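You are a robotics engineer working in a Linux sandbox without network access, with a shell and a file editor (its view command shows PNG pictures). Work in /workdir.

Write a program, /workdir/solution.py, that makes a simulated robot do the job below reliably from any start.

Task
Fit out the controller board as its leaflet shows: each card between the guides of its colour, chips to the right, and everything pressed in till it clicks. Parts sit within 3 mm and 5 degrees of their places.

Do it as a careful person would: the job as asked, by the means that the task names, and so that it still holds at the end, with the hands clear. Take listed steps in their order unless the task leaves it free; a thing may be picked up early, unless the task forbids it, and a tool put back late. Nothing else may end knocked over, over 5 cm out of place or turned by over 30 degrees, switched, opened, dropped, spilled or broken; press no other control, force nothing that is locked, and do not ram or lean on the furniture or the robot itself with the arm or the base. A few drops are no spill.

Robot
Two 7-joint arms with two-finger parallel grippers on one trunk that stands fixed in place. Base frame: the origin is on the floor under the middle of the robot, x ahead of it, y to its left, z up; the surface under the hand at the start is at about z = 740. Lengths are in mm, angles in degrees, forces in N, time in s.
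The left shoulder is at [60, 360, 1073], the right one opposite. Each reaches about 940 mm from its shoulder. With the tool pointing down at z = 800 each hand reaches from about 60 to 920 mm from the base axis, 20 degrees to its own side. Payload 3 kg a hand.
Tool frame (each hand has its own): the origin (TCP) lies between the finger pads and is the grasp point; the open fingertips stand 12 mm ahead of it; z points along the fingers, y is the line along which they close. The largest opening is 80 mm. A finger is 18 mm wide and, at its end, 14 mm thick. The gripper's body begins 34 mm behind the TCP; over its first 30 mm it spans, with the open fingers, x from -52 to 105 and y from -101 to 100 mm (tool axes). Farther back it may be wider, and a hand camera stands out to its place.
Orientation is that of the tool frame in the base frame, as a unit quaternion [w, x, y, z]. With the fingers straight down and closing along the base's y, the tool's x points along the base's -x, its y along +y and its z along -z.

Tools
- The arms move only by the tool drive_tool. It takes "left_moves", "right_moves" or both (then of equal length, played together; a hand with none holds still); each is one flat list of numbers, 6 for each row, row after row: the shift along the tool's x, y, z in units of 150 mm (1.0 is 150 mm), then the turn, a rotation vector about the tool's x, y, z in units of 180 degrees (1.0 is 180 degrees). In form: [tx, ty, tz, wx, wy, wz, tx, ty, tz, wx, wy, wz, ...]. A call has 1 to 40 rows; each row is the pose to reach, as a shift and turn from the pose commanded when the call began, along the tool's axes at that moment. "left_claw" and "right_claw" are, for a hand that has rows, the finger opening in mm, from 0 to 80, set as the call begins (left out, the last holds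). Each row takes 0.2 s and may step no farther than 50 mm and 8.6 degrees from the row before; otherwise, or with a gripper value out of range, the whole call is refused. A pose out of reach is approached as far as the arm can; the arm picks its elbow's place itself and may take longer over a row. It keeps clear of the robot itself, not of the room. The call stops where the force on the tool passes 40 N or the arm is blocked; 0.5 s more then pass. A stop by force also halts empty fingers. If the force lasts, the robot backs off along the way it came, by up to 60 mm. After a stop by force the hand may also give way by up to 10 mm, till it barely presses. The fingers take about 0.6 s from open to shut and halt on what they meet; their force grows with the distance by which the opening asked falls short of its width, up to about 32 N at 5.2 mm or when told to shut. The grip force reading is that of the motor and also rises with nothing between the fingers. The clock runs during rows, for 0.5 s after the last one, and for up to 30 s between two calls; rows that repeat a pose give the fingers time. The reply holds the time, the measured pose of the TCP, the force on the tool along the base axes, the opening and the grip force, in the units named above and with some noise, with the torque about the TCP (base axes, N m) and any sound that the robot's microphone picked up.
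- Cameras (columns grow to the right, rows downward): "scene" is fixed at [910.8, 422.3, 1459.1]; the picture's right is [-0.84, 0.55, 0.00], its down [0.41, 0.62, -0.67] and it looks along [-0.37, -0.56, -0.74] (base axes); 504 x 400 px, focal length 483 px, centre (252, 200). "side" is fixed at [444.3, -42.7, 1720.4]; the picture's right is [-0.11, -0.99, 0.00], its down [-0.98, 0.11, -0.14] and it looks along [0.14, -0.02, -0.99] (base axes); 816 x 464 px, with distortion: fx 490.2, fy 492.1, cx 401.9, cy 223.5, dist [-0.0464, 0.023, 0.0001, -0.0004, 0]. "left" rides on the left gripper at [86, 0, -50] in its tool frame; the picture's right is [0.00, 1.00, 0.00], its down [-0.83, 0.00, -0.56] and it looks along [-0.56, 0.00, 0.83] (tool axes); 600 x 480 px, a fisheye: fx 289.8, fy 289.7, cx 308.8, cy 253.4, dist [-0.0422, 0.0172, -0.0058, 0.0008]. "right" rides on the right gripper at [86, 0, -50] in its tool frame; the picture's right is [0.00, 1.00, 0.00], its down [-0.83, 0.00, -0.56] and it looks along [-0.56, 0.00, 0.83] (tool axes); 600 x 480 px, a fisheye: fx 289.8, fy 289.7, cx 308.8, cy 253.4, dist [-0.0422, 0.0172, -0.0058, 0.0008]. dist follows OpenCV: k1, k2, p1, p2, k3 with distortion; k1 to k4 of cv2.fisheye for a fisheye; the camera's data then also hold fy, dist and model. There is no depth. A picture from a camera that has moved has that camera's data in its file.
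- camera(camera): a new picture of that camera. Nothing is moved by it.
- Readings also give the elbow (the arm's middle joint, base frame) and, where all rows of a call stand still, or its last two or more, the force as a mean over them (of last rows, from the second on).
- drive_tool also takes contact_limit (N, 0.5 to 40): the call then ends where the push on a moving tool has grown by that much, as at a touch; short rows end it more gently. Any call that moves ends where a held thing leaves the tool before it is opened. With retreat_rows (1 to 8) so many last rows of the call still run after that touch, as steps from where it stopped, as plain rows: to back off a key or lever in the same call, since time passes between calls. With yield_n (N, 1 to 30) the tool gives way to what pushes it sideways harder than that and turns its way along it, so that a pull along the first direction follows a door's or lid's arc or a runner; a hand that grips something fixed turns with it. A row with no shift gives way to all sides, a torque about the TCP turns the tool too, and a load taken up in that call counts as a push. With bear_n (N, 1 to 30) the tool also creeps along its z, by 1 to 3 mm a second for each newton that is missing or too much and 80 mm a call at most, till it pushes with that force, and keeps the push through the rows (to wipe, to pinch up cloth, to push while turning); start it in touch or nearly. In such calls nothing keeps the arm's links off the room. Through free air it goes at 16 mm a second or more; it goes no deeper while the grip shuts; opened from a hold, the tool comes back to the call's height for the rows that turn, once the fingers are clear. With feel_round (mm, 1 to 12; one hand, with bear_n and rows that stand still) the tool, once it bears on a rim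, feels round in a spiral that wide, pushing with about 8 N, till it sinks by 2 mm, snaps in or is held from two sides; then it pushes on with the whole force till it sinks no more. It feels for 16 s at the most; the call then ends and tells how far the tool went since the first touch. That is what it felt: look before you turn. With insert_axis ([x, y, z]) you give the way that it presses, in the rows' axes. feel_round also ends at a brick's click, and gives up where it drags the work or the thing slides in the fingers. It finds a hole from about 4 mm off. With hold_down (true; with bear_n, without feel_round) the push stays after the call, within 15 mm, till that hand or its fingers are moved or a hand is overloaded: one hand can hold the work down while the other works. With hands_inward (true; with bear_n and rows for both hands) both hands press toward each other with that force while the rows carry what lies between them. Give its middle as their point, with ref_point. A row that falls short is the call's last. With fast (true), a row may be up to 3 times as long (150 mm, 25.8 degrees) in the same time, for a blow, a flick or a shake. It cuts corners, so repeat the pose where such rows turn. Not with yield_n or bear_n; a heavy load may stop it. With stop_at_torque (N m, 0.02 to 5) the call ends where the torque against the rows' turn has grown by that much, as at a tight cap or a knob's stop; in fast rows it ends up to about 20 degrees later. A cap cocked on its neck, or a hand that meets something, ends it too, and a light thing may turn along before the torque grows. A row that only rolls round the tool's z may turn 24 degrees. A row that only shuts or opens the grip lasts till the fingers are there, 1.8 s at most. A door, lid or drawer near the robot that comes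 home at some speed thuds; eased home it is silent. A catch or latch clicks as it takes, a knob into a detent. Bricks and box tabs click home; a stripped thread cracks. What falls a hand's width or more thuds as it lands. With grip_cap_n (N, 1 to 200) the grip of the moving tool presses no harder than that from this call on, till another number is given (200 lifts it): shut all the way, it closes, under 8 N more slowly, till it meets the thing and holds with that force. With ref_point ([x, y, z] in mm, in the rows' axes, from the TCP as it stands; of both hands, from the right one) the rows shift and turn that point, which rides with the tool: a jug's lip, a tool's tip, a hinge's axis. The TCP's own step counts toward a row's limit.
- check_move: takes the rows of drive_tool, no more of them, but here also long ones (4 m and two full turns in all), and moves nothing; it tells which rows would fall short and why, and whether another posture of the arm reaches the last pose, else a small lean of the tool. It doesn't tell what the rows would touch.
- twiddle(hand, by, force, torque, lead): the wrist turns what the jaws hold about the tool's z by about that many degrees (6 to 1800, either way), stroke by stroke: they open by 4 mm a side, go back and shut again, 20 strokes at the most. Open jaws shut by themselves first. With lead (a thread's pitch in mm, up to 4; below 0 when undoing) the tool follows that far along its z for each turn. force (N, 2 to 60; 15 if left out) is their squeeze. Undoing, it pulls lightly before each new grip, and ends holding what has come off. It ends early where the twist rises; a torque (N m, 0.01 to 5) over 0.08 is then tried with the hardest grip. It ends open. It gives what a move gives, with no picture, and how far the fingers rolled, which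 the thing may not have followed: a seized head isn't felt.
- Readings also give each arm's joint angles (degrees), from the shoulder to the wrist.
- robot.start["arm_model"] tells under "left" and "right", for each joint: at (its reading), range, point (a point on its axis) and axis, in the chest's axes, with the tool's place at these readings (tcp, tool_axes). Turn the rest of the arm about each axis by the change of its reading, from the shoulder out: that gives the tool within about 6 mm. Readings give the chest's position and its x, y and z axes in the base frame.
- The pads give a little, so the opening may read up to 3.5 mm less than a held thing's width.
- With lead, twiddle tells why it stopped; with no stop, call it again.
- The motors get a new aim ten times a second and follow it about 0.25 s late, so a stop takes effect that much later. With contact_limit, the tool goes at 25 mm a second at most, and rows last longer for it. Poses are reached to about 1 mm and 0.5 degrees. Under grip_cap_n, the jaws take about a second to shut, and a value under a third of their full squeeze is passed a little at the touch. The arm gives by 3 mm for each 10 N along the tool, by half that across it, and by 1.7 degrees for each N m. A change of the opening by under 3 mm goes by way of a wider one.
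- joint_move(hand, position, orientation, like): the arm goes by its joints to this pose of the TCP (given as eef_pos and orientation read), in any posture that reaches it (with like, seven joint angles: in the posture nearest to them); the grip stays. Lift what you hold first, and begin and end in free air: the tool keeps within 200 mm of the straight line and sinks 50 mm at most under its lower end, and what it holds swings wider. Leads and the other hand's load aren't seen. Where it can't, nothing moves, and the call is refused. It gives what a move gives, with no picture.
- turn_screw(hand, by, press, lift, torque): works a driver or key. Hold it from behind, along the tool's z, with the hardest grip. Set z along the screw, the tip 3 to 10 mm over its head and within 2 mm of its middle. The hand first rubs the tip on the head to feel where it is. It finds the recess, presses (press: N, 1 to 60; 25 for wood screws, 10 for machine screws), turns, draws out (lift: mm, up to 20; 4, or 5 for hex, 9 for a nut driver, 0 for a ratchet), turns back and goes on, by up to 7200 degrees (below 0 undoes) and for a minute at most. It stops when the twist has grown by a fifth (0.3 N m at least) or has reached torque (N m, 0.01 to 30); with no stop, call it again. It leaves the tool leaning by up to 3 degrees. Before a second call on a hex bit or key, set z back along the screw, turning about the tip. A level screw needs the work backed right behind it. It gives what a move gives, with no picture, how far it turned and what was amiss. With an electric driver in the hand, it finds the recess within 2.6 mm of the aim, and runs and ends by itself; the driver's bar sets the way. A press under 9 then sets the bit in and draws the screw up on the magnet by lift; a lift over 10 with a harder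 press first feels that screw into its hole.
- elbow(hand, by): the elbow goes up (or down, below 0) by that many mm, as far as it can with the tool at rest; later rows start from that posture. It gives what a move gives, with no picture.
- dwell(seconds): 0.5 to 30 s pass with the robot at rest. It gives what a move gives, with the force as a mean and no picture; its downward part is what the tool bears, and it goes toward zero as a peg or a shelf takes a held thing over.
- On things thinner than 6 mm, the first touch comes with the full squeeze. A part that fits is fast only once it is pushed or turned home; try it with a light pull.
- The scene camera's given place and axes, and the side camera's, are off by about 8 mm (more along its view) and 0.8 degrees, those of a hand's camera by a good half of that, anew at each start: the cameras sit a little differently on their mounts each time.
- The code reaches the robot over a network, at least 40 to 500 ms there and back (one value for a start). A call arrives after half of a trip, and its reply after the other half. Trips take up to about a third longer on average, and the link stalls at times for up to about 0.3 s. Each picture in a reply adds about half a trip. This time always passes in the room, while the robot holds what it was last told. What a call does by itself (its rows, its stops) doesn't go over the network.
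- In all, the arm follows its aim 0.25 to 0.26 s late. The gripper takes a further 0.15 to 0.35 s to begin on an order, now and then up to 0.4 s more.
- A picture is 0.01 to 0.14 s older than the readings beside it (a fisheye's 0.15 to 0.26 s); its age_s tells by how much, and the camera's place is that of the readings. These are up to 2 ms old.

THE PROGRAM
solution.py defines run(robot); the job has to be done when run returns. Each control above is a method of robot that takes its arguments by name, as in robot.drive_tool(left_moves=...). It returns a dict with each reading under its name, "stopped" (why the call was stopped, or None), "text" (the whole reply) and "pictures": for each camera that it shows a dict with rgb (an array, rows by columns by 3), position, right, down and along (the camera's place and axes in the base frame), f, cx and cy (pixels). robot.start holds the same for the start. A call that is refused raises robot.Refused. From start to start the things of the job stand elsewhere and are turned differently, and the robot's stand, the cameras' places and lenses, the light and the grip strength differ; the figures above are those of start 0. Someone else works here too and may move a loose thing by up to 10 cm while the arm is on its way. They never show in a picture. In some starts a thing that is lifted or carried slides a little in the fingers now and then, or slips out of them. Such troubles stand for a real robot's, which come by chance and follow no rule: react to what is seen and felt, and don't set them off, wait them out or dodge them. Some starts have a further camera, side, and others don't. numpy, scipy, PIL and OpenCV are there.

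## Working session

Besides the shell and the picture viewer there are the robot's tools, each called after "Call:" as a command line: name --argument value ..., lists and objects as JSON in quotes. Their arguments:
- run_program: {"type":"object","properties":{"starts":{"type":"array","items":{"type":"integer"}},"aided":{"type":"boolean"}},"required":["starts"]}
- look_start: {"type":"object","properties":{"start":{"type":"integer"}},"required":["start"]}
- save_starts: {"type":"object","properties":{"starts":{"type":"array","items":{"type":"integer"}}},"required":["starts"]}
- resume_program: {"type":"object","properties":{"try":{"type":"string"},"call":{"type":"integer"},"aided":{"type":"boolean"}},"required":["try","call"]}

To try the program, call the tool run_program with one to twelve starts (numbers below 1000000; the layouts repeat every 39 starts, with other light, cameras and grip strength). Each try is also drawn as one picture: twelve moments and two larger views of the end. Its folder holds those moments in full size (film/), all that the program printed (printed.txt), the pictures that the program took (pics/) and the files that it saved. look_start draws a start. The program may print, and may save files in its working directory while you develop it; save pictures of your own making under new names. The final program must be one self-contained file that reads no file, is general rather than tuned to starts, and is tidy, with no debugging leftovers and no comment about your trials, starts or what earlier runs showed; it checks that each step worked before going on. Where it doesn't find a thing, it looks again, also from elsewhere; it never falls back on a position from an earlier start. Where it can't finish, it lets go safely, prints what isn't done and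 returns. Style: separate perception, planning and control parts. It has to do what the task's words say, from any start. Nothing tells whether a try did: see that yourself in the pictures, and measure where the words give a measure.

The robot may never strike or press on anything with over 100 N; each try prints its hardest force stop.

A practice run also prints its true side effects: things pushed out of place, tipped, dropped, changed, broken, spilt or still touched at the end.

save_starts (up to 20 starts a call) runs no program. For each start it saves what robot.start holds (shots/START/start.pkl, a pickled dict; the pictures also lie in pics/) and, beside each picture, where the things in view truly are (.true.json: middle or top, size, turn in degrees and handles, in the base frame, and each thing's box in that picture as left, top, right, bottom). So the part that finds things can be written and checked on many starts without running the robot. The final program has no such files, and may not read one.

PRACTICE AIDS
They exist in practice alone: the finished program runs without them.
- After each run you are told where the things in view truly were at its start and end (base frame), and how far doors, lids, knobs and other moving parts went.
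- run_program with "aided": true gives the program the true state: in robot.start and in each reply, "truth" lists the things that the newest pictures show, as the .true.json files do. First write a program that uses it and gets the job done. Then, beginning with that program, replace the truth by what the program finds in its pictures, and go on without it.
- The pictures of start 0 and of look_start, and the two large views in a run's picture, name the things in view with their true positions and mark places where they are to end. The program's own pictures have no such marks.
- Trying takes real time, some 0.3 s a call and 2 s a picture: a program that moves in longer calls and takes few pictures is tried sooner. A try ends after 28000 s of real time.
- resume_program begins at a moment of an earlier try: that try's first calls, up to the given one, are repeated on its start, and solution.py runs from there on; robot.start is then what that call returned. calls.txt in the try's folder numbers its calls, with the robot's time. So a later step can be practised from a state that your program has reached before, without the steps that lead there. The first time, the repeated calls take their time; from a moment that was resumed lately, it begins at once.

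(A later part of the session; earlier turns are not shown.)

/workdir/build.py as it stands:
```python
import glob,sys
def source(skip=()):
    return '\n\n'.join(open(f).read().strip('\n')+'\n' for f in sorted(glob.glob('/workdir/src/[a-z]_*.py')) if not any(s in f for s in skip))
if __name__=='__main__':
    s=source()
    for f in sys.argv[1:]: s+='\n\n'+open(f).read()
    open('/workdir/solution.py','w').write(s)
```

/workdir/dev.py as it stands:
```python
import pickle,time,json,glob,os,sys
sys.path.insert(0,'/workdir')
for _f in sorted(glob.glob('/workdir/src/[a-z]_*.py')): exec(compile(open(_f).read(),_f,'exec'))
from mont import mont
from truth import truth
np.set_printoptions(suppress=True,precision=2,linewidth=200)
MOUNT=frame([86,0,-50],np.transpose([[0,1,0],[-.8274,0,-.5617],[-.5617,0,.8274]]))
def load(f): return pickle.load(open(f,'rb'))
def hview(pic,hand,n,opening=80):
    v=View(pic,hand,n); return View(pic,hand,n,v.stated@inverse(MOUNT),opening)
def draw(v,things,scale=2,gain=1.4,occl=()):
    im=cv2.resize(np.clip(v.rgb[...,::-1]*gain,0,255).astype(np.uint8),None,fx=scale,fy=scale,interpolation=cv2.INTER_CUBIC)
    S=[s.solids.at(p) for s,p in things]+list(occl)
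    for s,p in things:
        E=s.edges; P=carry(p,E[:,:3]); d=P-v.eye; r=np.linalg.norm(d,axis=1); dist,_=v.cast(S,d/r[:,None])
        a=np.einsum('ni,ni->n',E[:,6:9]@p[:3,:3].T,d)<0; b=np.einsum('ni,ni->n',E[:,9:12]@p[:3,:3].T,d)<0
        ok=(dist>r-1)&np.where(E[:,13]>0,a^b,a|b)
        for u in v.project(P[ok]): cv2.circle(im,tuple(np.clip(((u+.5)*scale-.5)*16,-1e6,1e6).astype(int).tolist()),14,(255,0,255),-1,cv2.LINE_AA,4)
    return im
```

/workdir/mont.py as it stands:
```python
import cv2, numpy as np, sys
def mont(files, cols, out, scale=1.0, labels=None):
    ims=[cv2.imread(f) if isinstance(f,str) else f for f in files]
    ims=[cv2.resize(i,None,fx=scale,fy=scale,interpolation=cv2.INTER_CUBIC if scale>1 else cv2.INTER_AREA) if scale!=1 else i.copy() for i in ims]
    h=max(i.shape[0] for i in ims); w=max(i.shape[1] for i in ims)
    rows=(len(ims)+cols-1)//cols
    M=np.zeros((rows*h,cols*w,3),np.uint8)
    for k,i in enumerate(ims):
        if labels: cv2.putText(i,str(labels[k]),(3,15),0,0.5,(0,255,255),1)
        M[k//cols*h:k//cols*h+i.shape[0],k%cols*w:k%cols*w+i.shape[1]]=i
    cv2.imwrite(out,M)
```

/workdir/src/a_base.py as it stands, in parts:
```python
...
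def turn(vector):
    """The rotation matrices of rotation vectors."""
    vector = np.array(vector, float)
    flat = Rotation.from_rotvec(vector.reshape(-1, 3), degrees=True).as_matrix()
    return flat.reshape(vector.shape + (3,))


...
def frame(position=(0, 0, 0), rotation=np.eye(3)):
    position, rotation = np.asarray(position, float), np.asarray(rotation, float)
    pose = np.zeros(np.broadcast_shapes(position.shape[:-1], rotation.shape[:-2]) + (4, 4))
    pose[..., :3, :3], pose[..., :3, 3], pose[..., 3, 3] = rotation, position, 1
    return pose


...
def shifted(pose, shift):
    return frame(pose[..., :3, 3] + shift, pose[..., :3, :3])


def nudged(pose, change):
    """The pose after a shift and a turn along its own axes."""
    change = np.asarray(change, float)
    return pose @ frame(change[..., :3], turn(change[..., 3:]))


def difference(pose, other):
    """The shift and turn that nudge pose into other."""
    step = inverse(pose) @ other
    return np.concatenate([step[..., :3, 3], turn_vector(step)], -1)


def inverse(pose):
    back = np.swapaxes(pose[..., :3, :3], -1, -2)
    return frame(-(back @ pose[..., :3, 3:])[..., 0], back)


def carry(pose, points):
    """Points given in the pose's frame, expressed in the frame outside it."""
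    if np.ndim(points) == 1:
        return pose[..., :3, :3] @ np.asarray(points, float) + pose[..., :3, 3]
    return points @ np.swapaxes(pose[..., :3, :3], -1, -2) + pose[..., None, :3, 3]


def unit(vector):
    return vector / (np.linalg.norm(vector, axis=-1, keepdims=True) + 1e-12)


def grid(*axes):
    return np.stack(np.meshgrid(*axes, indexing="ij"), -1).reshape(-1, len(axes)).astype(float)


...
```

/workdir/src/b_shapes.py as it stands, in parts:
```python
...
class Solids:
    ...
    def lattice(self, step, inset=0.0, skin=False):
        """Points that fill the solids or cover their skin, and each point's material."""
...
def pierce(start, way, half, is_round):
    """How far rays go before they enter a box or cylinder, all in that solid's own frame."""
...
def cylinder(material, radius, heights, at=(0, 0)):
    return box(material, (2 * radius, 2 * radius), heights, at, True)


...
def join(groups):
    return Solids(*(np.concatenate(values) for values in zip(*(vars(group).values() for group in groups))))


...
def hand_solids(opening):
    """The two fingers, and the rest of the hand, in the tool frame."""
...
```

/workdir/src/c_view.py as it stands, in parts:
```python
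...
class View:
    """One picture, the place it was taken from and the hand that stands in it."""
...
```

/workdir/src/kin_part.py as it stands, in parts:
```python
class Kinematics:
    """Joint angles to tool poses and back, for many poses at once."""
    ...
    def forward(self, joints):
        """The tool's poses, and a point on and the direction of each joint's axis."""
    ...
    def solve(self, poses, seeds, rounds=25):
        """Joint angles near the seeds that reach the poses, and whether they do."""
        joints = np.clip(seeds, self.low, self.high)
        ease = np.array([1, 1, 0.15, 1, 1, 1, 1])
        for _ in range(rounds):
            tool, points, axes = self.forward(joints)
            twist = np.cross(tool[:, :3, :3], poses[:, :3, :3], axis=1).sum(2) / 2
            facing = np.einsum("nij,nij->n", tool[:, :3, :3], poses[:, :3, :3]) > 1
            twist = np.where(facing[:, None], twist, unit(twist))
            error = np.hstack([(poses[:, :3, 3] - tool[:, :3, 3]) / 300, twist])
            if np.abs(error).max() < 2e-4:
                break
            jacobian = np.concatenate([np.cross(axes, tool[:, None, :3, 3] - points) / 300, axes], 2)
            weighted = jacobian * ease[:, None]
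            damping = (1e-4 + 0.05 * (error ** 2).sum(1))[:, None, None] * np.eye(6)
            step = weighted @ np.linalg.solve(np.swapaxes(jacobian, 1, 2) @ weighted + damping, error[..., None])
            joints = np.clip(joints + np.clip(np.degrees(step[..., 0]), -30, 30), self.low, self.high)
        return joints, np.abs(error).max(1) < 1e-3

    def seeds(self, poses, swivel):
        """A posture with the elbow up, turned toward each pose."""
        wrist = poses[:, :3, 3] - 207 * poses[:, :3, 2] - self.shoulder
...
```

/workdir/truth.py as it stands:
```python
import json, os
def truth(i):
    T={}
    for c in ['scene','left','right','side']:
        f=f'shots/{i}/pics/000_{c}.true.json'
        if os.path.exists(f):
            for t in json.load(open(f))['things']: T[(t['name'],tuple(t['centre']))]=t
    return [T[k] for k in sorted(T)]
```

```bash
cd /workdir; { cat <<'EOF'
# ======================================================================================
# Planning
# ======================================================================================

MARGINS = (12, 8, 5, 3, 2, 1)
MARGIN_COSTS = (0, 0.2, 0.6, 1.4, 3, 6, np.inf)
DOWN = np.diag([-1.0, 1, -1])


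EOF
cat src/kin_part.py; cat <<'EOF'


    def stretch(self, poses):
        """The least distance from shoulder to wrist that each pose needs."""
        axis = poses[..., :3, 2]
        offset = poses[..., :3, 3] - 207 * axis - self.shoulder
        along = (offset * axis).sum(-1)
        return np.hypot(along, np.linalg.norm(offset - along[..., None] * axis, axis=-1) - 88)

    def bulk(self, joints):
        """Points on the skin of the elbow, the forearm and the wrist."""
        _, points, _ = self.forward(joints)
        elbow, wrist, flange = points[:, 3], points[:, 4], points[:, 6]
        balls = ((elbow, 128), (0.6 * elbow + 0.4 * wrist, 105), (0.25 * elbow + 0.75 * wrist, 105), (wrist, 75),
                 (flange - 90 * unit(self.forward(joints)[0][:, :3, 2]), 65))
        ways = unit(grid((-1, 0, 1), (-1, 0, 1), (-1, 0)))
        return np.concatenate([centre[:, None] + radius * ways for centre, radius in balls], 1)


class Terrain:
    """The height of everything as seen from above, grown sideways by each of the margins."""

    CORNER, SIZE = np.array([100, -900]), np.array([1200, 1600])

    def __init__(self, groups):
        height = np.full(self.SIZE, TABLE, np.float32)
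        solids = join(groups)
        for pose, half, is_round in zip(solids.pose, solids.half, solids.round):
            if half.min() > 0.3:
                self.stamp(height, pose, np.maximum(half, 3), is_round)
        self.height, self.levels = height, {}
        for margin in range(1, MARGINS[0] + 1):
            shape = cv2.MORPH_RECT if margin % 5 in (2, 4) else cv2.MORPH_CROSS
            height = cv2.dilate(height, cv2.getStructuringElement(shape, (3, 3)))
            if margin in MARGINS:
                self.levels[margin] = height.ravel()

    def stamp(self, height, pose, half, is_round):
        extent = np.abs(pose[:3, :3]) @ half
        low, high = (np.clip(np.rint(pose[:2, 3] + side * (extent[:2] + 1)) - self.CORNER, 0, self.SIZE).astype(int)
                     for side in (-1, 1))
        patch, top = height[low[0]:high[0], low[1]:high[1]], pose[2, 3] + extent[2]
        if patch.size > 1e5 and pose[2, 2] > 0.999:
            np.maximum(patch, top, out=patch)
        elif patch.size:
            above = grid(np.arange(low[0], high[0]), np.arange(low[1], high[1]), [top + 1]) + [*self.CORNER, 0]
            drop = pierce(carry(inverse(pose), above), -pose[2, :3], half, is_round)
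            np.maximum(patch, (top + 1 - drop).reshape(patch.shape), out=patch)

    def cells(self, points):
        x, y = (np.clip(points[..., k] + (0.5 - self.CORNER[k]).item(), 0, self.SIZE[k] - 1).astype(np.int32)
                for k in (0, 1))
        return x * self.SIZE[1].item() + y

    def room(self, points, skimming=0):
        """For each set of points, the index of the widest margin that it keeps.

        The first few points of a set, the skimming ones, may come close to what is right under them.
        """
        count = points.shape[1]
        cells, heights = self.cells(points).ravel(), points[..., 2].ravel()
        tight = np.flatnonzero(heights < self.levels[MARGINS[0]][cells] + MARGINS[0])
        rank = np.zeros(len(points), int)
        for margin in MARGINS:
            lift = np.where(tight % count < skimming, 0.7, margin)
            tight = tight[heights[tight] < self.levels[margin][cells[tight]] + lift]
            rank[np.unique(tight // count)] += 1
        return rank

    def hand_room(self, poses, opening, load=np.zeros((0, 3)), skim=True):
        """The same for the hand at each of the poses, with the points of what it holds."""
        fingers = FINGER_SKIN + np.outer(np.sign(FINGER_SKIN[:, 1]), EY * opening / 2)
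        points = np.vstack([fingers, load, HAND_SKIN]).astype(np.float32)
        ranks = [self.room(carry(poses[k:k + 400].astype(np.float32), points), len(fingers) * skim)
                 for k in range(0, len(poses), 400)]
        return np.concatenate(ranks + [np.zeros(0, int)])


def hand_skin():
    """Points on the shut fingers, and on the rest of the hand with some room to spare."""
    fingers, rest = hand_solids(0.02)
    tips = np.unique(fingers.lattice(6, skin=True)[0].round(2), axis=0)
    fine, coarse = (rest.lattice(step, inset=-1.5, skin=True)[0] for step in (8, 16))
    return tips, np.vstack([fine[fine[:, 2] > -53], coarse[coarse[:, 2] <= -53]])


FINGER_SKIN, HAND_SKIN = hand_skin()


def room_cost(rank):
    return np.take(MARGIN_COSTS, rank)


class Router:
    """Postures and joint paths of one arm that keep clear of the terrain."""

    def __init__(self, arm, terrain, opening, load=np.zeros((0, 3))):
        self.arm, self.terrain, self.opening, self.load = arm, terrain, opening, load

    def postures(self, poses, rise=0):
        """Joint angles for each pose, from which the tool can also rise, and what they cost."""
        joints, costs = np.zeros((len(poses), 7)), np.full(len(poses), np.inf)
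        for swivel, penalty in ((0, 0), (-30, 0.3), (30, 0.5), (-60, 0.8), (-90, 1.2)):
            rows = np.flatnonzero((costs > penalty + 0.5) & (self.arm.stretch(poses) < 717))
            if not len(rows):
                break
            low, reached = self.arm.solve(poses[rows], self.arm.seeds(poses[rows], swivel))
            high, risen = self.arm.solve(shifted(poses[rows], rise * EZ), low)
            free = self.terrain.room(np.hstack([self.arm.bulk(low), self.arm.bulk(high)])) == 0
            bent = np.clip(1.5 - np.abs(low[:, 5]) / 15, 0, 2) + np.clip(np.abs(low[:, 4]) / 40 - 1.5, 0, 2)
            cost = np.where(reached & risen & free & (np.abs(high - low).max(1) < 45), penalty + bent, np.inf)
            better = cost < costs[rows]
            joints[rows[better]], costs[rows[better]] = low[better], cost[better]
        return joints, costs

    def follow(self, joints, pose):
        """The posture at a pose near the given one, or None."""
        found, reached = self.arm.solve(pose[None], joints[None])
        return found[0] if reached[0] else None

    def pose(self, joints):
        return self.arm.forward(joints)[0]

    def room(self, path):
        return np.maximum(self.terrain.hand_room(self.pose(path), self.opening, self.load, skim=False),
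                          self.terrain.room(self.arm.bulk(path)))

    def is_free(self, start, goal):
        path = np.linspace(start, goal, int(np.abs(goal - start).max() / 1.5) + 3)
        rank = self.room(path)
        return rank.max() <= max(1, rank[0], rank[-1]) and rank[1:-1].max() < len(MARGINS)

    def bow(self, start, goal):
        """How far the tool strays from the straight line, and how far it sinks under its lower end."""
        places = self.pose(np.linspace(start, goal, 9))[:, :3, 3]
        stray = np.linalg.norm(np.cross(places - places[0], unit(places[-1] - places[0])), axis=1).max()
        return stray, places[[0, -1], 2].min() - places[:, 2].min()

    def straight(self, start, pose, tolerance):
        """Postures along a straight line to the pose, or None."""
        goal = self.follow(start, pose)
        if goal is None or self.bow(start, goal)[0] <= tolerance:
            return None if goal is None else [goal]
        here = self.pose(start)
        first = self.straight(start, nudged(here, difference(here, pose) / 2), tolerance)
        second = first and self.straight(first[-1], pose, tolerance)
        return second and first + second

    def split(self, start, goal):
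        stray, sink = self.bow(start, goal)
        if stray < 150 and sink < 35:
            return [goal]
        return self.split(start, (start + goal) / 2) + self.split((start + goal) / 2, goal)

    def route(self, start, goal):
        """Postures that lead from start to goal, over higher ground where need be, or None."""
        def raised(joints, rise):
            higher = self.follow(joints, shifted(self.pose(joints), rise * EZ)) if rise else None
            return [] if higher is None else [higher]

        middle = (start + goal) / 2
        tucked = np.array([middle[0], -15, 0, 120, 0, 70, middle[6]])
        rises = sorted(itertools.product((0, 50, 110, 190), repeat=2), key=lambda pair: sum(pair) + 60 * all(pair))
        for via, (first, last) in itertools.product(([], [tucked]), rises):
            stops = [start] + raised(start, first) + via + raised(goal, last) + [goal]
            if all(self.is_free(a, b) for a, b in zip(stops, stops[1:])):
                return [joints for a, b in zip(stops, stops[1:]) for joints in self.split(a, b)]
        return None


def viewpoint(mount, target, distance, yaw, pitch):
    """The tool's pose that aims its camera at the target."""
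    rotation = turn(yaw * EZ) @ turn(pitch * EY) @ DOWN
    return frame(target - rotation @ (mount[:3, 3] + distance * mount[:3, 2]), rotation)
EOF
} > src/k_motion.py
python - <<'EOF'
s=open('/workdir/src/k_motion.py').read().replace("        return joints\n\n\n    def stretch","        return joints\n\n    def stretch")
s=s.replace("""        _, points, _ = self.forward(joints)
        elbow, wrist, flange = points[:, 3], points[:, 4], points[:, 6]""","""        tool, points, _ = self.forward(joints)
        elbow, wrist = points[:, 3], points[:, 4]""").replace("(flange - 90 * unit(self.forward(joints)[0][:, :3, 2]), 65))","(carry(tool, -190 * EZ), 65))")
open('/workdir/src/k_motion.py','w').write(s)
EOF
cat > src/p_arm.py <<'EOF'
# ======================================================================================
# Control
# ======================================================================================

class Setback(Exception):
    """A step did not go as planned; the robot has to look and plan again."""


def read_pose(reply, hand):
    w, x, y, z = reply[f"{hand}_orientation"]
    return frame(reply[f"{hand}_eef_pos"], Rotation.from_quat([x, y, z, w]).as_matrix())


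class Hand:
    """One arm's moves and its latest readings."""

    def __init__(self, robot, name):
        self.robot, self.name = robot, name
        self.kinematics = Kinematics(robot.start, name)
        self.note(robot.start)
        self.mount = inverse(self.pose) @ View(robot.start["pictures"][name], name, 0).stated

    def note(self, reply):
        self.pose = read_pose(reply, self.name)
        self.joints = np.array(reply[f"{self.name}_joint angles"])
        self.opening = reply[f"{self.name}_grip_width"]
        self.force = np.array(reply[f"{self.name}_wrist_force"])
        return reply

    def call(self, control, **arguments):
        try:
            return self.note(getattr(self.robot, control)(**arguments))
        except self.robot.Refused as refusal:
            raise Setback(f"the {self.name} arm refused a move: {refusal}") from None

    def follow(self, path, last=None):
        """Go through the postures; the last one's pose may be given exactly."""
        if path is None:
            raise Setback(f"the {self.name} arm has no free way")
        for joints in path:
            pose = last if joints is path[-1] and last is not None else self.kinematics.forward(joints)[0]
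            x, y, z, w = Rotation.from_matrix(pose[:3, :3]).as_quat().tolist()
            reply = self.call("joint_move", hand=self.name, position=pose[:3, 3].tolist(), orientation=[w, x, y, z],
                              like=joints.tolist())
            if reply["stopped"]:
                raise Setback(f"the {self.name} arm was stopped on its way")

    def drive(self, shift=(0, 0, 0), rows=1, opening=None, **options):
        """A straight move by a shift along the base's axes."""
        step = np.concatenate([np.asarray(shift) @ self.pose[:3, :3] / 150, np.zeros(3)])
        options[f"{self.name}_moves"] = np.outer(np.arange(1, rows + 1) / rows, step).ravel().tolist()
        if opening is not None:
            options[f"{self.name}_claw"] = float(np.clip(opening, 0, 80))
        return self.call("drive_tool", **options)

    def grope(self, shift, force, step=5):
        """Move slowly until the push has grown by the force."""
        return self.drive(shift, int(np.clip(np.linalg.norm(shift) / step + 1, 1, 40)), contact_limit=force)

    def feel_in(self, force, width=3):
        """Feel downward for a hole and push into it."""
        return self.drive(rows=2, bear_n=force, feel_round=width, insert_axis=(-self.pose[2, :3]).tolist())

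    def set_opening(self, opening):
        self.drive(opening=opening)
        if opening and abs(self.opening - min(opening, 80)) > 2:
            self.drive(rows=3, opening=opening)

    def picture(self):
        return self.robot.camera(camera=self.name)["pictures"][self.name]
EOF
cat > collect.py <<'EOF'
import pickle,json
SURVEY={"right":[((-230,-250),340,0,15),((20,-290),340,0,10),((0,-100),250,0,5),((-10,-90),200,-70,15),((-150,-110),260,60,25),((0,-100),200,100,20),((10,-80),200,180,34)],
        "left":[((-240,120),340,0,15),((0,230),340,0,10),((0,70),250,0,5),((0,70),210,60,15),((-150,90),260,-60,25),((0,70),210,-100,20),((10,70),200,-180,34)]}
def run(robot):
    T=robot.start['truth']; b=[t for t in T if t['name']=='parts block'][0]; B=np.array([b['centre'][0]+145,b['centre'][1]+108.5,TABLE])
    groups=[SHAPES['board'].solids.at(frame(B)),box('unknown',(2,700),(0,297)).at(frame(B+[92,0,0],turn([0,27,0]))),
            box('unknown',(2000,400),(0,2000),(B[0],B[1]-745)),box('unknown',(400,2000),(0,2000),(B[0]+520,0))]
    for t in T:
        if 'leaflet' in t['name']: continue
        r=np.linalg.norm(t['size'] if t['tilt']>5 else t['size'][:2])/2
        groups.append(cylinder('unknown',r,(TABLE,t['foot_top_z'][1]),t['centre'][:2]))
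    terrain=Terrain(groups); H={n:Hand(robot,n) for n in HANDS}; out=[]
    def go(h,pose):
        R=Router(h.kinematics,terrain,h.opening); q,c=R.postures(pose[None])
        if not np.isfinite(c[0]) or R.room(q)[0]>0: print('skip',h.name,pose[:3,3],c); return False
        path=R.route(h.joints,q[0])
        if path is None: print('no route'); return False
        h.follow(path,pose)
        if len(path)>1 or abs(h.joints-q[0]).max()>6: print('path',len(path),abs(h.joints-q[0]).max().round())
        return True
    def shot(h,tag):
        r=robot.camera(camera=h.name); p=dict(r['pictures'][h.name]); p['rgb']=cv2.imencode('.png',p['rgb'])[1]
        out.append((tag,h.name,h.pose,h.opening,p,r.get('truth')))
    def park(h): go(h,frame([400,h.kinematics.side*390,1040],DOWN))
    rng=np.random.default_rng(int(abs(robot.start['left_eef_pos'][0]*10)))
    park(H['right'])
    for n in ('left','right'):
        h=H[n]
        for (dx,dy),d,yaw,pitch in SURVEY[n]:
            for dd in (0,25,50):
                if go(h,viewpoint(h.mount,B+[dx,dy,10],d+dd,yaw,pitch)): shot(h,'survey'); break
        h.set_opening(40)
        for t in T:
            c=np.array(t['centre'])
            if any(k in t['name'] for k in ('relay','fuse','plug','capacitor','cell','white c')) and (n=='left')==(c[1]>60 or 'card' in t['name']):
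                for k in range(6):
                    if go(h,frame([*c[:2],max(t['foot_top_z'][1]+70,840)+10*k],turn([0,0,rng.uniform(-90,90)])@turn([0,-5*k,0])@DOWN)): shot(h,'hover'); break
        h.set_opening(80); park(h)
    st={k:v for k,v in robot.start.items()}
    pickle.dump((st,out),open('data.pkl','wb'))
EOF
python build.py collect.py; cat > fake.py <<'EOF'
from dev import *
class Fake:
    class Refused(Exception): pass
    def __init__(s,i):
        s.start=load(f'/workdir/shots/{i}/start.pkl'); s.start['truth']=truth(i); s.state=dict(s.start); s.n=0
    def joint_move(s,hand,position,orientation,like):
        s.n+=1; s.state.update({hand+'_eef_pos':position,hand+'_orientation':orientation,hand+'_joint angles':like}); return dict(s.state)
    def drive_tool(s,**k):
        for h in HANDS:
            if h+'_claw' in k: s.state[h+'_grip_width']=k[h+'_claw']
        return dict(s.state)
    def camera(s,camera): return s.start
EOF
mkdir -p tmp; cd tmp; python -c "
import sys; sys.path.insert(0,'/workdir')
from fake import *
import solution
print(len(FINGER_SKIN),len(HAND_SKIN))
for i in (0,17,21):
    t=time.time(); r=Fake(i); solution.run(r); print(i,r.n,time.time()-t)
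" | cut -c1-100 | tail -50
```

```text
464 1069Traceback (most recent call last):
  File "<string>", line 7, in <module>
    t=time.time(); r=Fake(i); solution.run(r); print(i,r.n,time.time()-t)
                              ~~~~~~~~~~~~^^^
  File "/workdir/solution.py", line 742, in run
    T=robot.start['truth']; b=[t for t in T if t['name']=='parts block'][0]; B=np.array([b['centre'][0]+145,b['centre'][1]+108.5,TABLE])
                              ~~~~~~~~~~~~~~~~~~~~~~~~~~~~~~~~~~~~~~~~~~^^^
IndexError: list index out of range
```

```bash
cd /workdir; ls; wc -l src/*.py; cat src/a_base.py src/b_shapes.py
```

```text
__pycache__
ba.py
build.py
cal007.pkl
cam.py
collect.py
dev.py
fake.py
h007.npy
kin.py
lib0.py
lib1.py
lib2.py
mont.py
pics
runs
shots
solution.py
src
start0
sweep.py
t_cal.py
tmp
truth.py
v
   78 src/a_base.py
  217 src/b_shapes.py
   66 src/c_view.py
   53 src/d_edges.py
  241 src/k_motion.py
   59 src/kin_part.py
   70 src/p_arm.py
  784 total
"""Fit out the controller board as its leaflet shows.

Lengths are in mm and angles in degrees; a pose is a 4 x 4 matrix in the base frame.
The file has four parts: the shapes of things, perception, planning and control.
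"""
import itertools
from dataclasses import dataclass, field

import cv2
import numpy as np
from scipy.spatial.transform import Rotation

EX, EY, EZ = np.eye(3)
HANDS = ("right", "left")


def turn(vector):
    """The rotation matrices of rotation vectors."""
    vector = np.array(vector, float)
    flat = Rotation.from_rotvec(vector.reshape(-1, 3), degrees=True).as_matrix()
    return flat.reshape(vector.shape + (3,))


def turn_vector(matrix):
    """The rotation vectors of rotation matrices."""
    m = np.asarray(matrix)[..., :3, :3]
    return Rotation.from_matrix(m.reshape(-1, 3, 3)).as_rotvec(degrees=True).reshape(m.shape[:-1])


def frame(position=(0, 0, 0), rotation=np.eye(3)):
    position, rotation = np.asarray(position, float), np.asarray(rotation, float)
    pose = np.zeros(np.broadcast_shapes(position.shape[:-1], rotation.shape[:-2]) + (4, 4))
    pose[..., :3, :3], pose[..., :3, 3], pose[..., 3, 3] = rotation, position, 1
    return pose


def yawed(position, yaw):
    return frame(position, turn(np.multiply.outer(yaw, EZ)))


def shifted(pose, shift):
    return frame(pose[..., :3, 3] + shift, pose[..., :3, :3])


def nudged(pose, change):
    """The pose after a shift and a turn along its own axes."""
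    change = np.asarray(change, float)
    return pose @ frame(change[..., :3], turn(change[..., 3:]))


def difference(pose, other):
    """The shift and turn that nudge pose into other."""
    step = inverse(pose) @ other
    return np.concatenate([step[..., :3, 3], turn_vector(step)], -1)


def inverse(pose):
    back = np.swapaxes(pose[..., :3, :3], -1, -2)
    return frame(-(back @ pose[..., :3, 3:])[..., 0], back)


def carry(pose, points):
    """Points given in the pose's frame, expressed in the frame outside it."""
    if np.ndim(points) == 1:
        return pose[..., :3, :3] @ np.asarray(points, float) + pose[..., :3, 3]
    return points @ np.swapaxes(pose[..., :3, :3], -1, -2) + pose[..., None, :3, 3]


def unit(vector):
    return vector / (np.linalg.norm(vector, axis=-1, keepdims=True) + 1e-12)


def grid(*axes):
    return np.stack(np.meshgrid(*axes, indexing="ij"), -1).reshape(-1, len(axes)).astype(float)


def spread(low, high, step):
    return np.linspace(low, high, int(np.ceil(abs(high - low) / step)) + 1)
# ======================================================================================
# Shapes: the things of the job and the hand, built of boxes and upright cylinders
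# ======================================================================================

TABLE = 740.0
MATERIALS = ("table", "circuit", "grey", "black", "white", "yellow", "orange", "red", "green", "blue",
             "purple", "navy", "brass", "unknown")
GROUND, UNKNOWN = MATERIALS.index("table"), MATERIALS.index("unknown")


@dataclass
class Solids:
    pose: np.ndarray
    half: np.ndarray
    round: np.ndarray
    material: np.ndarray

    def at(self, pose):
        return Solids(pose @ self.pose, self.half, self.round, self.material)

    def cast(self, origin, rays):
        """For rays from one point: how far the first solid is, and its material (-1 for none)."""
        offset = self.pose[:, :3, 3] - origin
        clear = (offset ** 2).sum(1) - (self.half ** 2).sum(1)
        ray, solid = np.nonzero(rays @ offset.T > np.where(clear > 0, np.sqrt(np.abs(clear)), -np.inf))
        start = -np.einsum("si,sij->sj", offset, self.pose[:, :3, :3])
        way = np.einsum("ni,nij->nj", rays[ray], self.pose[solid, :3, :3])
        reach = pierce(start[solid], way, self.half[solid], self.round[solid])
        hits = np.flatnonzero(np.isfinite(reach))
        hits = hits[np.argsort(-reach[hits])]
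        distance, material = np.full(len(rays), np.inf), np.full(len(rays), -1)
        distance[ray[hits]], material[ray[hits]] = reach[hits], self.material[solid[hits]]
        return distance, material

    def lattice(self, step, inset=0.0, skin=False):
        """Points that fill the solids or cover their skin, and each point's material."""
        points, materials = [], []
        for pose, half, is_round, material in zip(self.pose, self.half, self.round, self.material):
            half = np.maximum(half - inset, 0)
            local = grid(*(spread(-h, h, step) for h in half))
            if skin:
                local = local[(np.abs(local) >= half - 1e-6).any(1)]
            if is_round:
                local[:, :2] = unit(local[:, :2]) * np.abs(local[:, :2]).max(1, keepdims=True)
            points.append(carry(pose, local))
            materials.append(np.full(len(local), material))
        return np.vstack(points), np.concatenate(materials)

    def outline(self, step):
        """Points on the edges: place, direction, the normals of both faces, material and smoothness."""
        rows = []
        for pose, half, is_round, material in zip(self.pose, self.half, self.round, self.material):
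            local = []
            if is_round:
                for angle in range(0, 360, 15):
                    out, before, after = turn(np.outer([angle, angle - 7.5, angle + 7.5], EZ)) @ EX
                    local += [(out * half + up * half, np.cross(EZ, out), out, up, 0) for up in (EZ, -EZ)]
                    local += [(out * half + z * EZ, EZ, before, after, 1) for z in stations(half[2], step)]
            else:
                for i, a, b in itertools.product(range(3), (-1, 1), (-1, 1)):
                    along, first, second = np.roll(np.eye(3), -i, 0) * [[1], [a], [b]]
                    local += [((first + second) * half + s * along, along, first, second, 0)
                              for s in stations(half[i], step)]
            rows += [[*carry(pose, point), *(np.array(ways) @ pose[:3, :3].T).ravel(), material, smooth]
                     for point, *ways, smooth in local]
        return np.array(rows)


def stations(half, step):
    """Places along an edge, short of its corners."""
    if half < 2:
        return []
    count = int(np.ceil((2 * half - 2) / step))
    return (np.arange(count) + 0.5) / count * (2 * half - 2) - half + 1


def pierce(start, way, half, is_round):
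    """How far rays go before they enter a box or cylinder, all in that solid's own frame."""
    way = np.where(np.abs(way) < 1e-9, 1e-9, way)
    middle, span = -start / way, half / np.abs(way)
    enter, leave = (middle - span).max(-1), (middle + span).min(-1)
    square = (way[..., :2] ** 2).sum(-1)
    middle = -(start * way)[..., :2].sum(-1) / square
    room = half[..., 0] ** 2 - ((start + middle[..., None] * way)[..., :2] ** 2).sum(-1)
    span = np.sign(room) * np.sqrt(np.abs(room) / square)
    enter = np.where(is_round, np.maximum(enter, middle - span), enter)
    leave = np.where(is_round, np.minimum(leave, middle + span), leave)
    return np.where((enter < leave) & (enter > 0), enter, np.inf)


def box(material, size, heights, at=(0, 0), is_round=False):
    return Solids(frame([[*at, np.mean(heights)]]), np.array([[*size, heights[1] - heights[0]]]) / 2,
                  np.array([is_round]), np.array([MATERIALS.index(material)]))


def cylinder(material, radius, heights, at=(0, 0)):
    return box(material, (2 * radius, 2 * radius), heights, at, True)


def hole(size, height, at, is_round=False, material="black"):
    """An opening in a face at this height, as the eye sees it."""
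    return box(material, size, (height - 0.1, height + 0.1), at, is_round)


def join(groups):
    return Solids(*(np.concatenate(values) for values in zip(*(vars(group).values() for group in groups))))


class Shape:
    """A rigid thing. Its frame lies under its middle, with z upward and x along its longer side.

    The first solid is the one to grip. A turn about z by 360 / turns leaves the shape as it is.
    """

    def __init__(self, solids, turns=1, rests=(), entry=0.0, step=3.0):
        self.solids, self.turns, self.entry = join(solids), turns, entry
        self.body, self.half = self.solids.pose[0, :3, 3], self.solids.half[0]
        self.colour = self.solids.material[0]
        self.edges = self.solids.outline(step)
        self.skin = self.solids.lattice(max(step, 4), skin=True)[0]
        self.core, self.core_material = self.solids.lattice(max(step, 6), inset=1)
        self.rests = [frame((0, 0, 0), turn(rest)) for rest in rests]

    def resting(self, rest, place, yaw):
        """The pose on the table, with the body over the place."""
        pose = yawed((*place, TABLE), yaw) @ rest
        body = carry(rest, self.body)
        return shifted(pose, pose[..., :3, :3] @ rest[:3, :3].T @ [*-body[:2], -carry(rest, self.skin)[:, 2].min()])


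UPRIGHT, INVERTED = (0, 0, 0), (180, 0, 0)
ON_FACE, ON_BACK, ON_END = (90, 0, 0), (-90, 0, 0), (0, 90, 0)


def card_shape(colour):
    chips = [box("black", (30, 3), (28, 58), (0, -2.3))] if colour == "white" else [
        box("black", (32, 9), (28, 60), (-8, -5.3))]
    return Shape([box(colour, (44, 13), (69, 84)), box("circuit", (70, 1.6), (8, 70)),
                  box("brass", (36, 1.6), (0, 8), (-8.5, 0))] + chips, 1, (ON_FACE, ON_BACK), entry=44, step=4)


def plug_shape(colour, length, loop):
    return Shape([box(colour, (length, 14), (11, 28)), box(colour, (length - 3.5, 9.5), (0, 11)),
                  box("black", (loop, 3), (35, 38))]
                 + [box("black", (3, 3), (28, 35), (side * (loop - 3) / 2, 0)) for side in (-1, 1)],
                 2, (UPRIGHT, ON_FACE, ON_END), entry=10)


def can_shape(colour, radius, height, entry):
    return Shape([cylinder(colour, radius, (0, height)), hole((1.7 * radius,) * 2, height, (0, 0), True, "white")],
                 24, (UPRIGHT, ON_FACE, INVERTED), entry)


CARD_COLOURS = ("white", "red", "yellow", "green", "blue")
SHAPES = {f"{colour} card": card_shape(colour) for colour in CARD_COLOURS}
SHAPES.update({
    "relay": Shape([box("white", (28, 21), (11, 44))]
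                   + [box("brass", (6, 1), (0, 11), at) for at in grid((-8.5, 8.5), (-7, 7))],
                   2, (UPRIGHT, ON_FACE, ON_END, INVERTED), entry=10.5),
    "memory cell": can_shape("purple", 8.5, 34, entry=7),
    "capacitor": can_shape("navy", 15, 46, entry=10),
    "fuse": Shape([box("yellow", (29, 9), (10, 30))]
                  + [box("white", (8, 1.2), (0, 10), (x, 0)) for x in (-8.5, 8.5)],
                  2, (ON_FACE, ON_END, INVERTED), entry=10.5),
    "orange plug": plug_shape("orange", 21, 11),
    "green plug": plug_shape("green", 33, 25),
})

CARD_SLOTS = [(18, 145 - 36 * i) for i in range(5)]
RELAY_SOCKETS, FUSE_SOCKETS = [(43, -48), (43, -95)], [(-6, -48), (-6, -95)]
CELL_SOCKET, CAPACITOR_SOCKET, ORANGE_SOCKET, GREEN_SOCKET = (-25, -143), (40, -143), (-55, -98), (-55, -40)

# The leaflet's steps: what goes in, and its pose on the board when it has clicked home.
STEPS = [(f"{colour} card", frame((*at, 15))) for colour, at in zip(CARD_COLOURS, CARD_SLOTS)]
STEPS += [("relay", frame((*at, 15))) for at in RELAY_SOCKETS]
STEPS += [("memory cell", frame((*CELL_SOCKET, 13))), ("capacitor", frame((*CAPACITOR_SOCKET, 13)))]
STEPS += [("fuse", frame((*at, 15))) for at in FUSE_SOCKETS]
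STEPS += [("orange plug", yawed((*ORANGE_SOCKET, 15), 90)), ("green plug", yawed((*GREEN_SOCKET, 15), 90))]


def board_shape():
    solids = [box("circuit", (150, 340), (9, 12)), box("grey", (164, 364), (0, 4))]
    for colour, (x, y) in zip(CARD_COLOURS, CARD_SLOTS):
        solids += [box("black", (61, 9), (12, 24), (x, y))]
        solids += [box(colour, (4.5, 11), (12, 66), (x + dx, y)) for dx in (-38, 38)]
        solids += [box("white", (4, 4), (12, 66), at) for at in grid((-33.7, 33.7), (-3.5, 3.5)) + (x, y)]
    for at in RELAY_SOCKETS:
        solids += [box("black", (31, 25.5), (12, 25.4), at)]
    for at in FUSE_SOCKETS:
        solids += [box("black", (32, 13.5), (12, 25.4), at)]
    solids += [cylinder("black", 12, (12, 20), CELL_SOCKET), cylinder("white", 18.5, (12, 23), CAPACITOR_SOCKET),
               hole((30.6, 30.6), 23, CAPACITOR_SOCKET, True, "brass"),
               box("orange", (18, 26.5), (12, 25), ORANGE_SOCKET), hole((11, 19), 25, ORANGE_SOCKET),
               box("green", (18, 38), (12, 25), GREEN_SOCKET), hole((11, 31), 25, GREEN_SOCKET)]
    return Shape(solids, step=6)


BLOCK_POCKETS, BLOCK_SLOTS = (58.75, 11.75), (-28.6, -62.7)
STAND_SLOTS = (-72, -36, 0, 36, 72)
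SHAPES.update({
    "board": board_shape(),
    "block": Shape([box("white", (50, 157.4), (0, 15))] + [hole((25, 17), 15, (0, y)) for y in BLOCK_POCKETS]
                   + [hole((26.4, 2.6), 15, (0, y)) for y in BLOCK_SLOTS], step=5),
    "stand": Shape([box("black", (82, 180), (0, 27))], 2, step=6),
    "leaflet": Shape([box("unknown", (2, 420), (0, 297), (1, 0))], step=12),
})


def hand_solids(opening):
    """The two fingers, and the rest of the hand, in the tool frame."""
    fingers = [box("unknown", (18, thick), heights, (0, side * (opening + thick) / 2)) for side in (-1, 1)
               for thick, heights in ((14, (-3, 12)), (16, (-7, -3)), (18.5, (-11, -7)), (21.5, (-16, -11)),
                                      (25, (-34, -16)))]
    rest = [box("unknown", (44, 204), (-55, -34)), box("unknown", (64, 206), (-100, -55)),
            box("unknown", (26, 34), (-85, -46), (-40, 0)), box("unknown", (20, 32), (-85, -50), (88, 0)),
            box("unknown", (82, 32), (-95, -62), (71, 0)), cylinder("unknown", 50, (-150, -100))]
    return join(fingers), join(rest)
```

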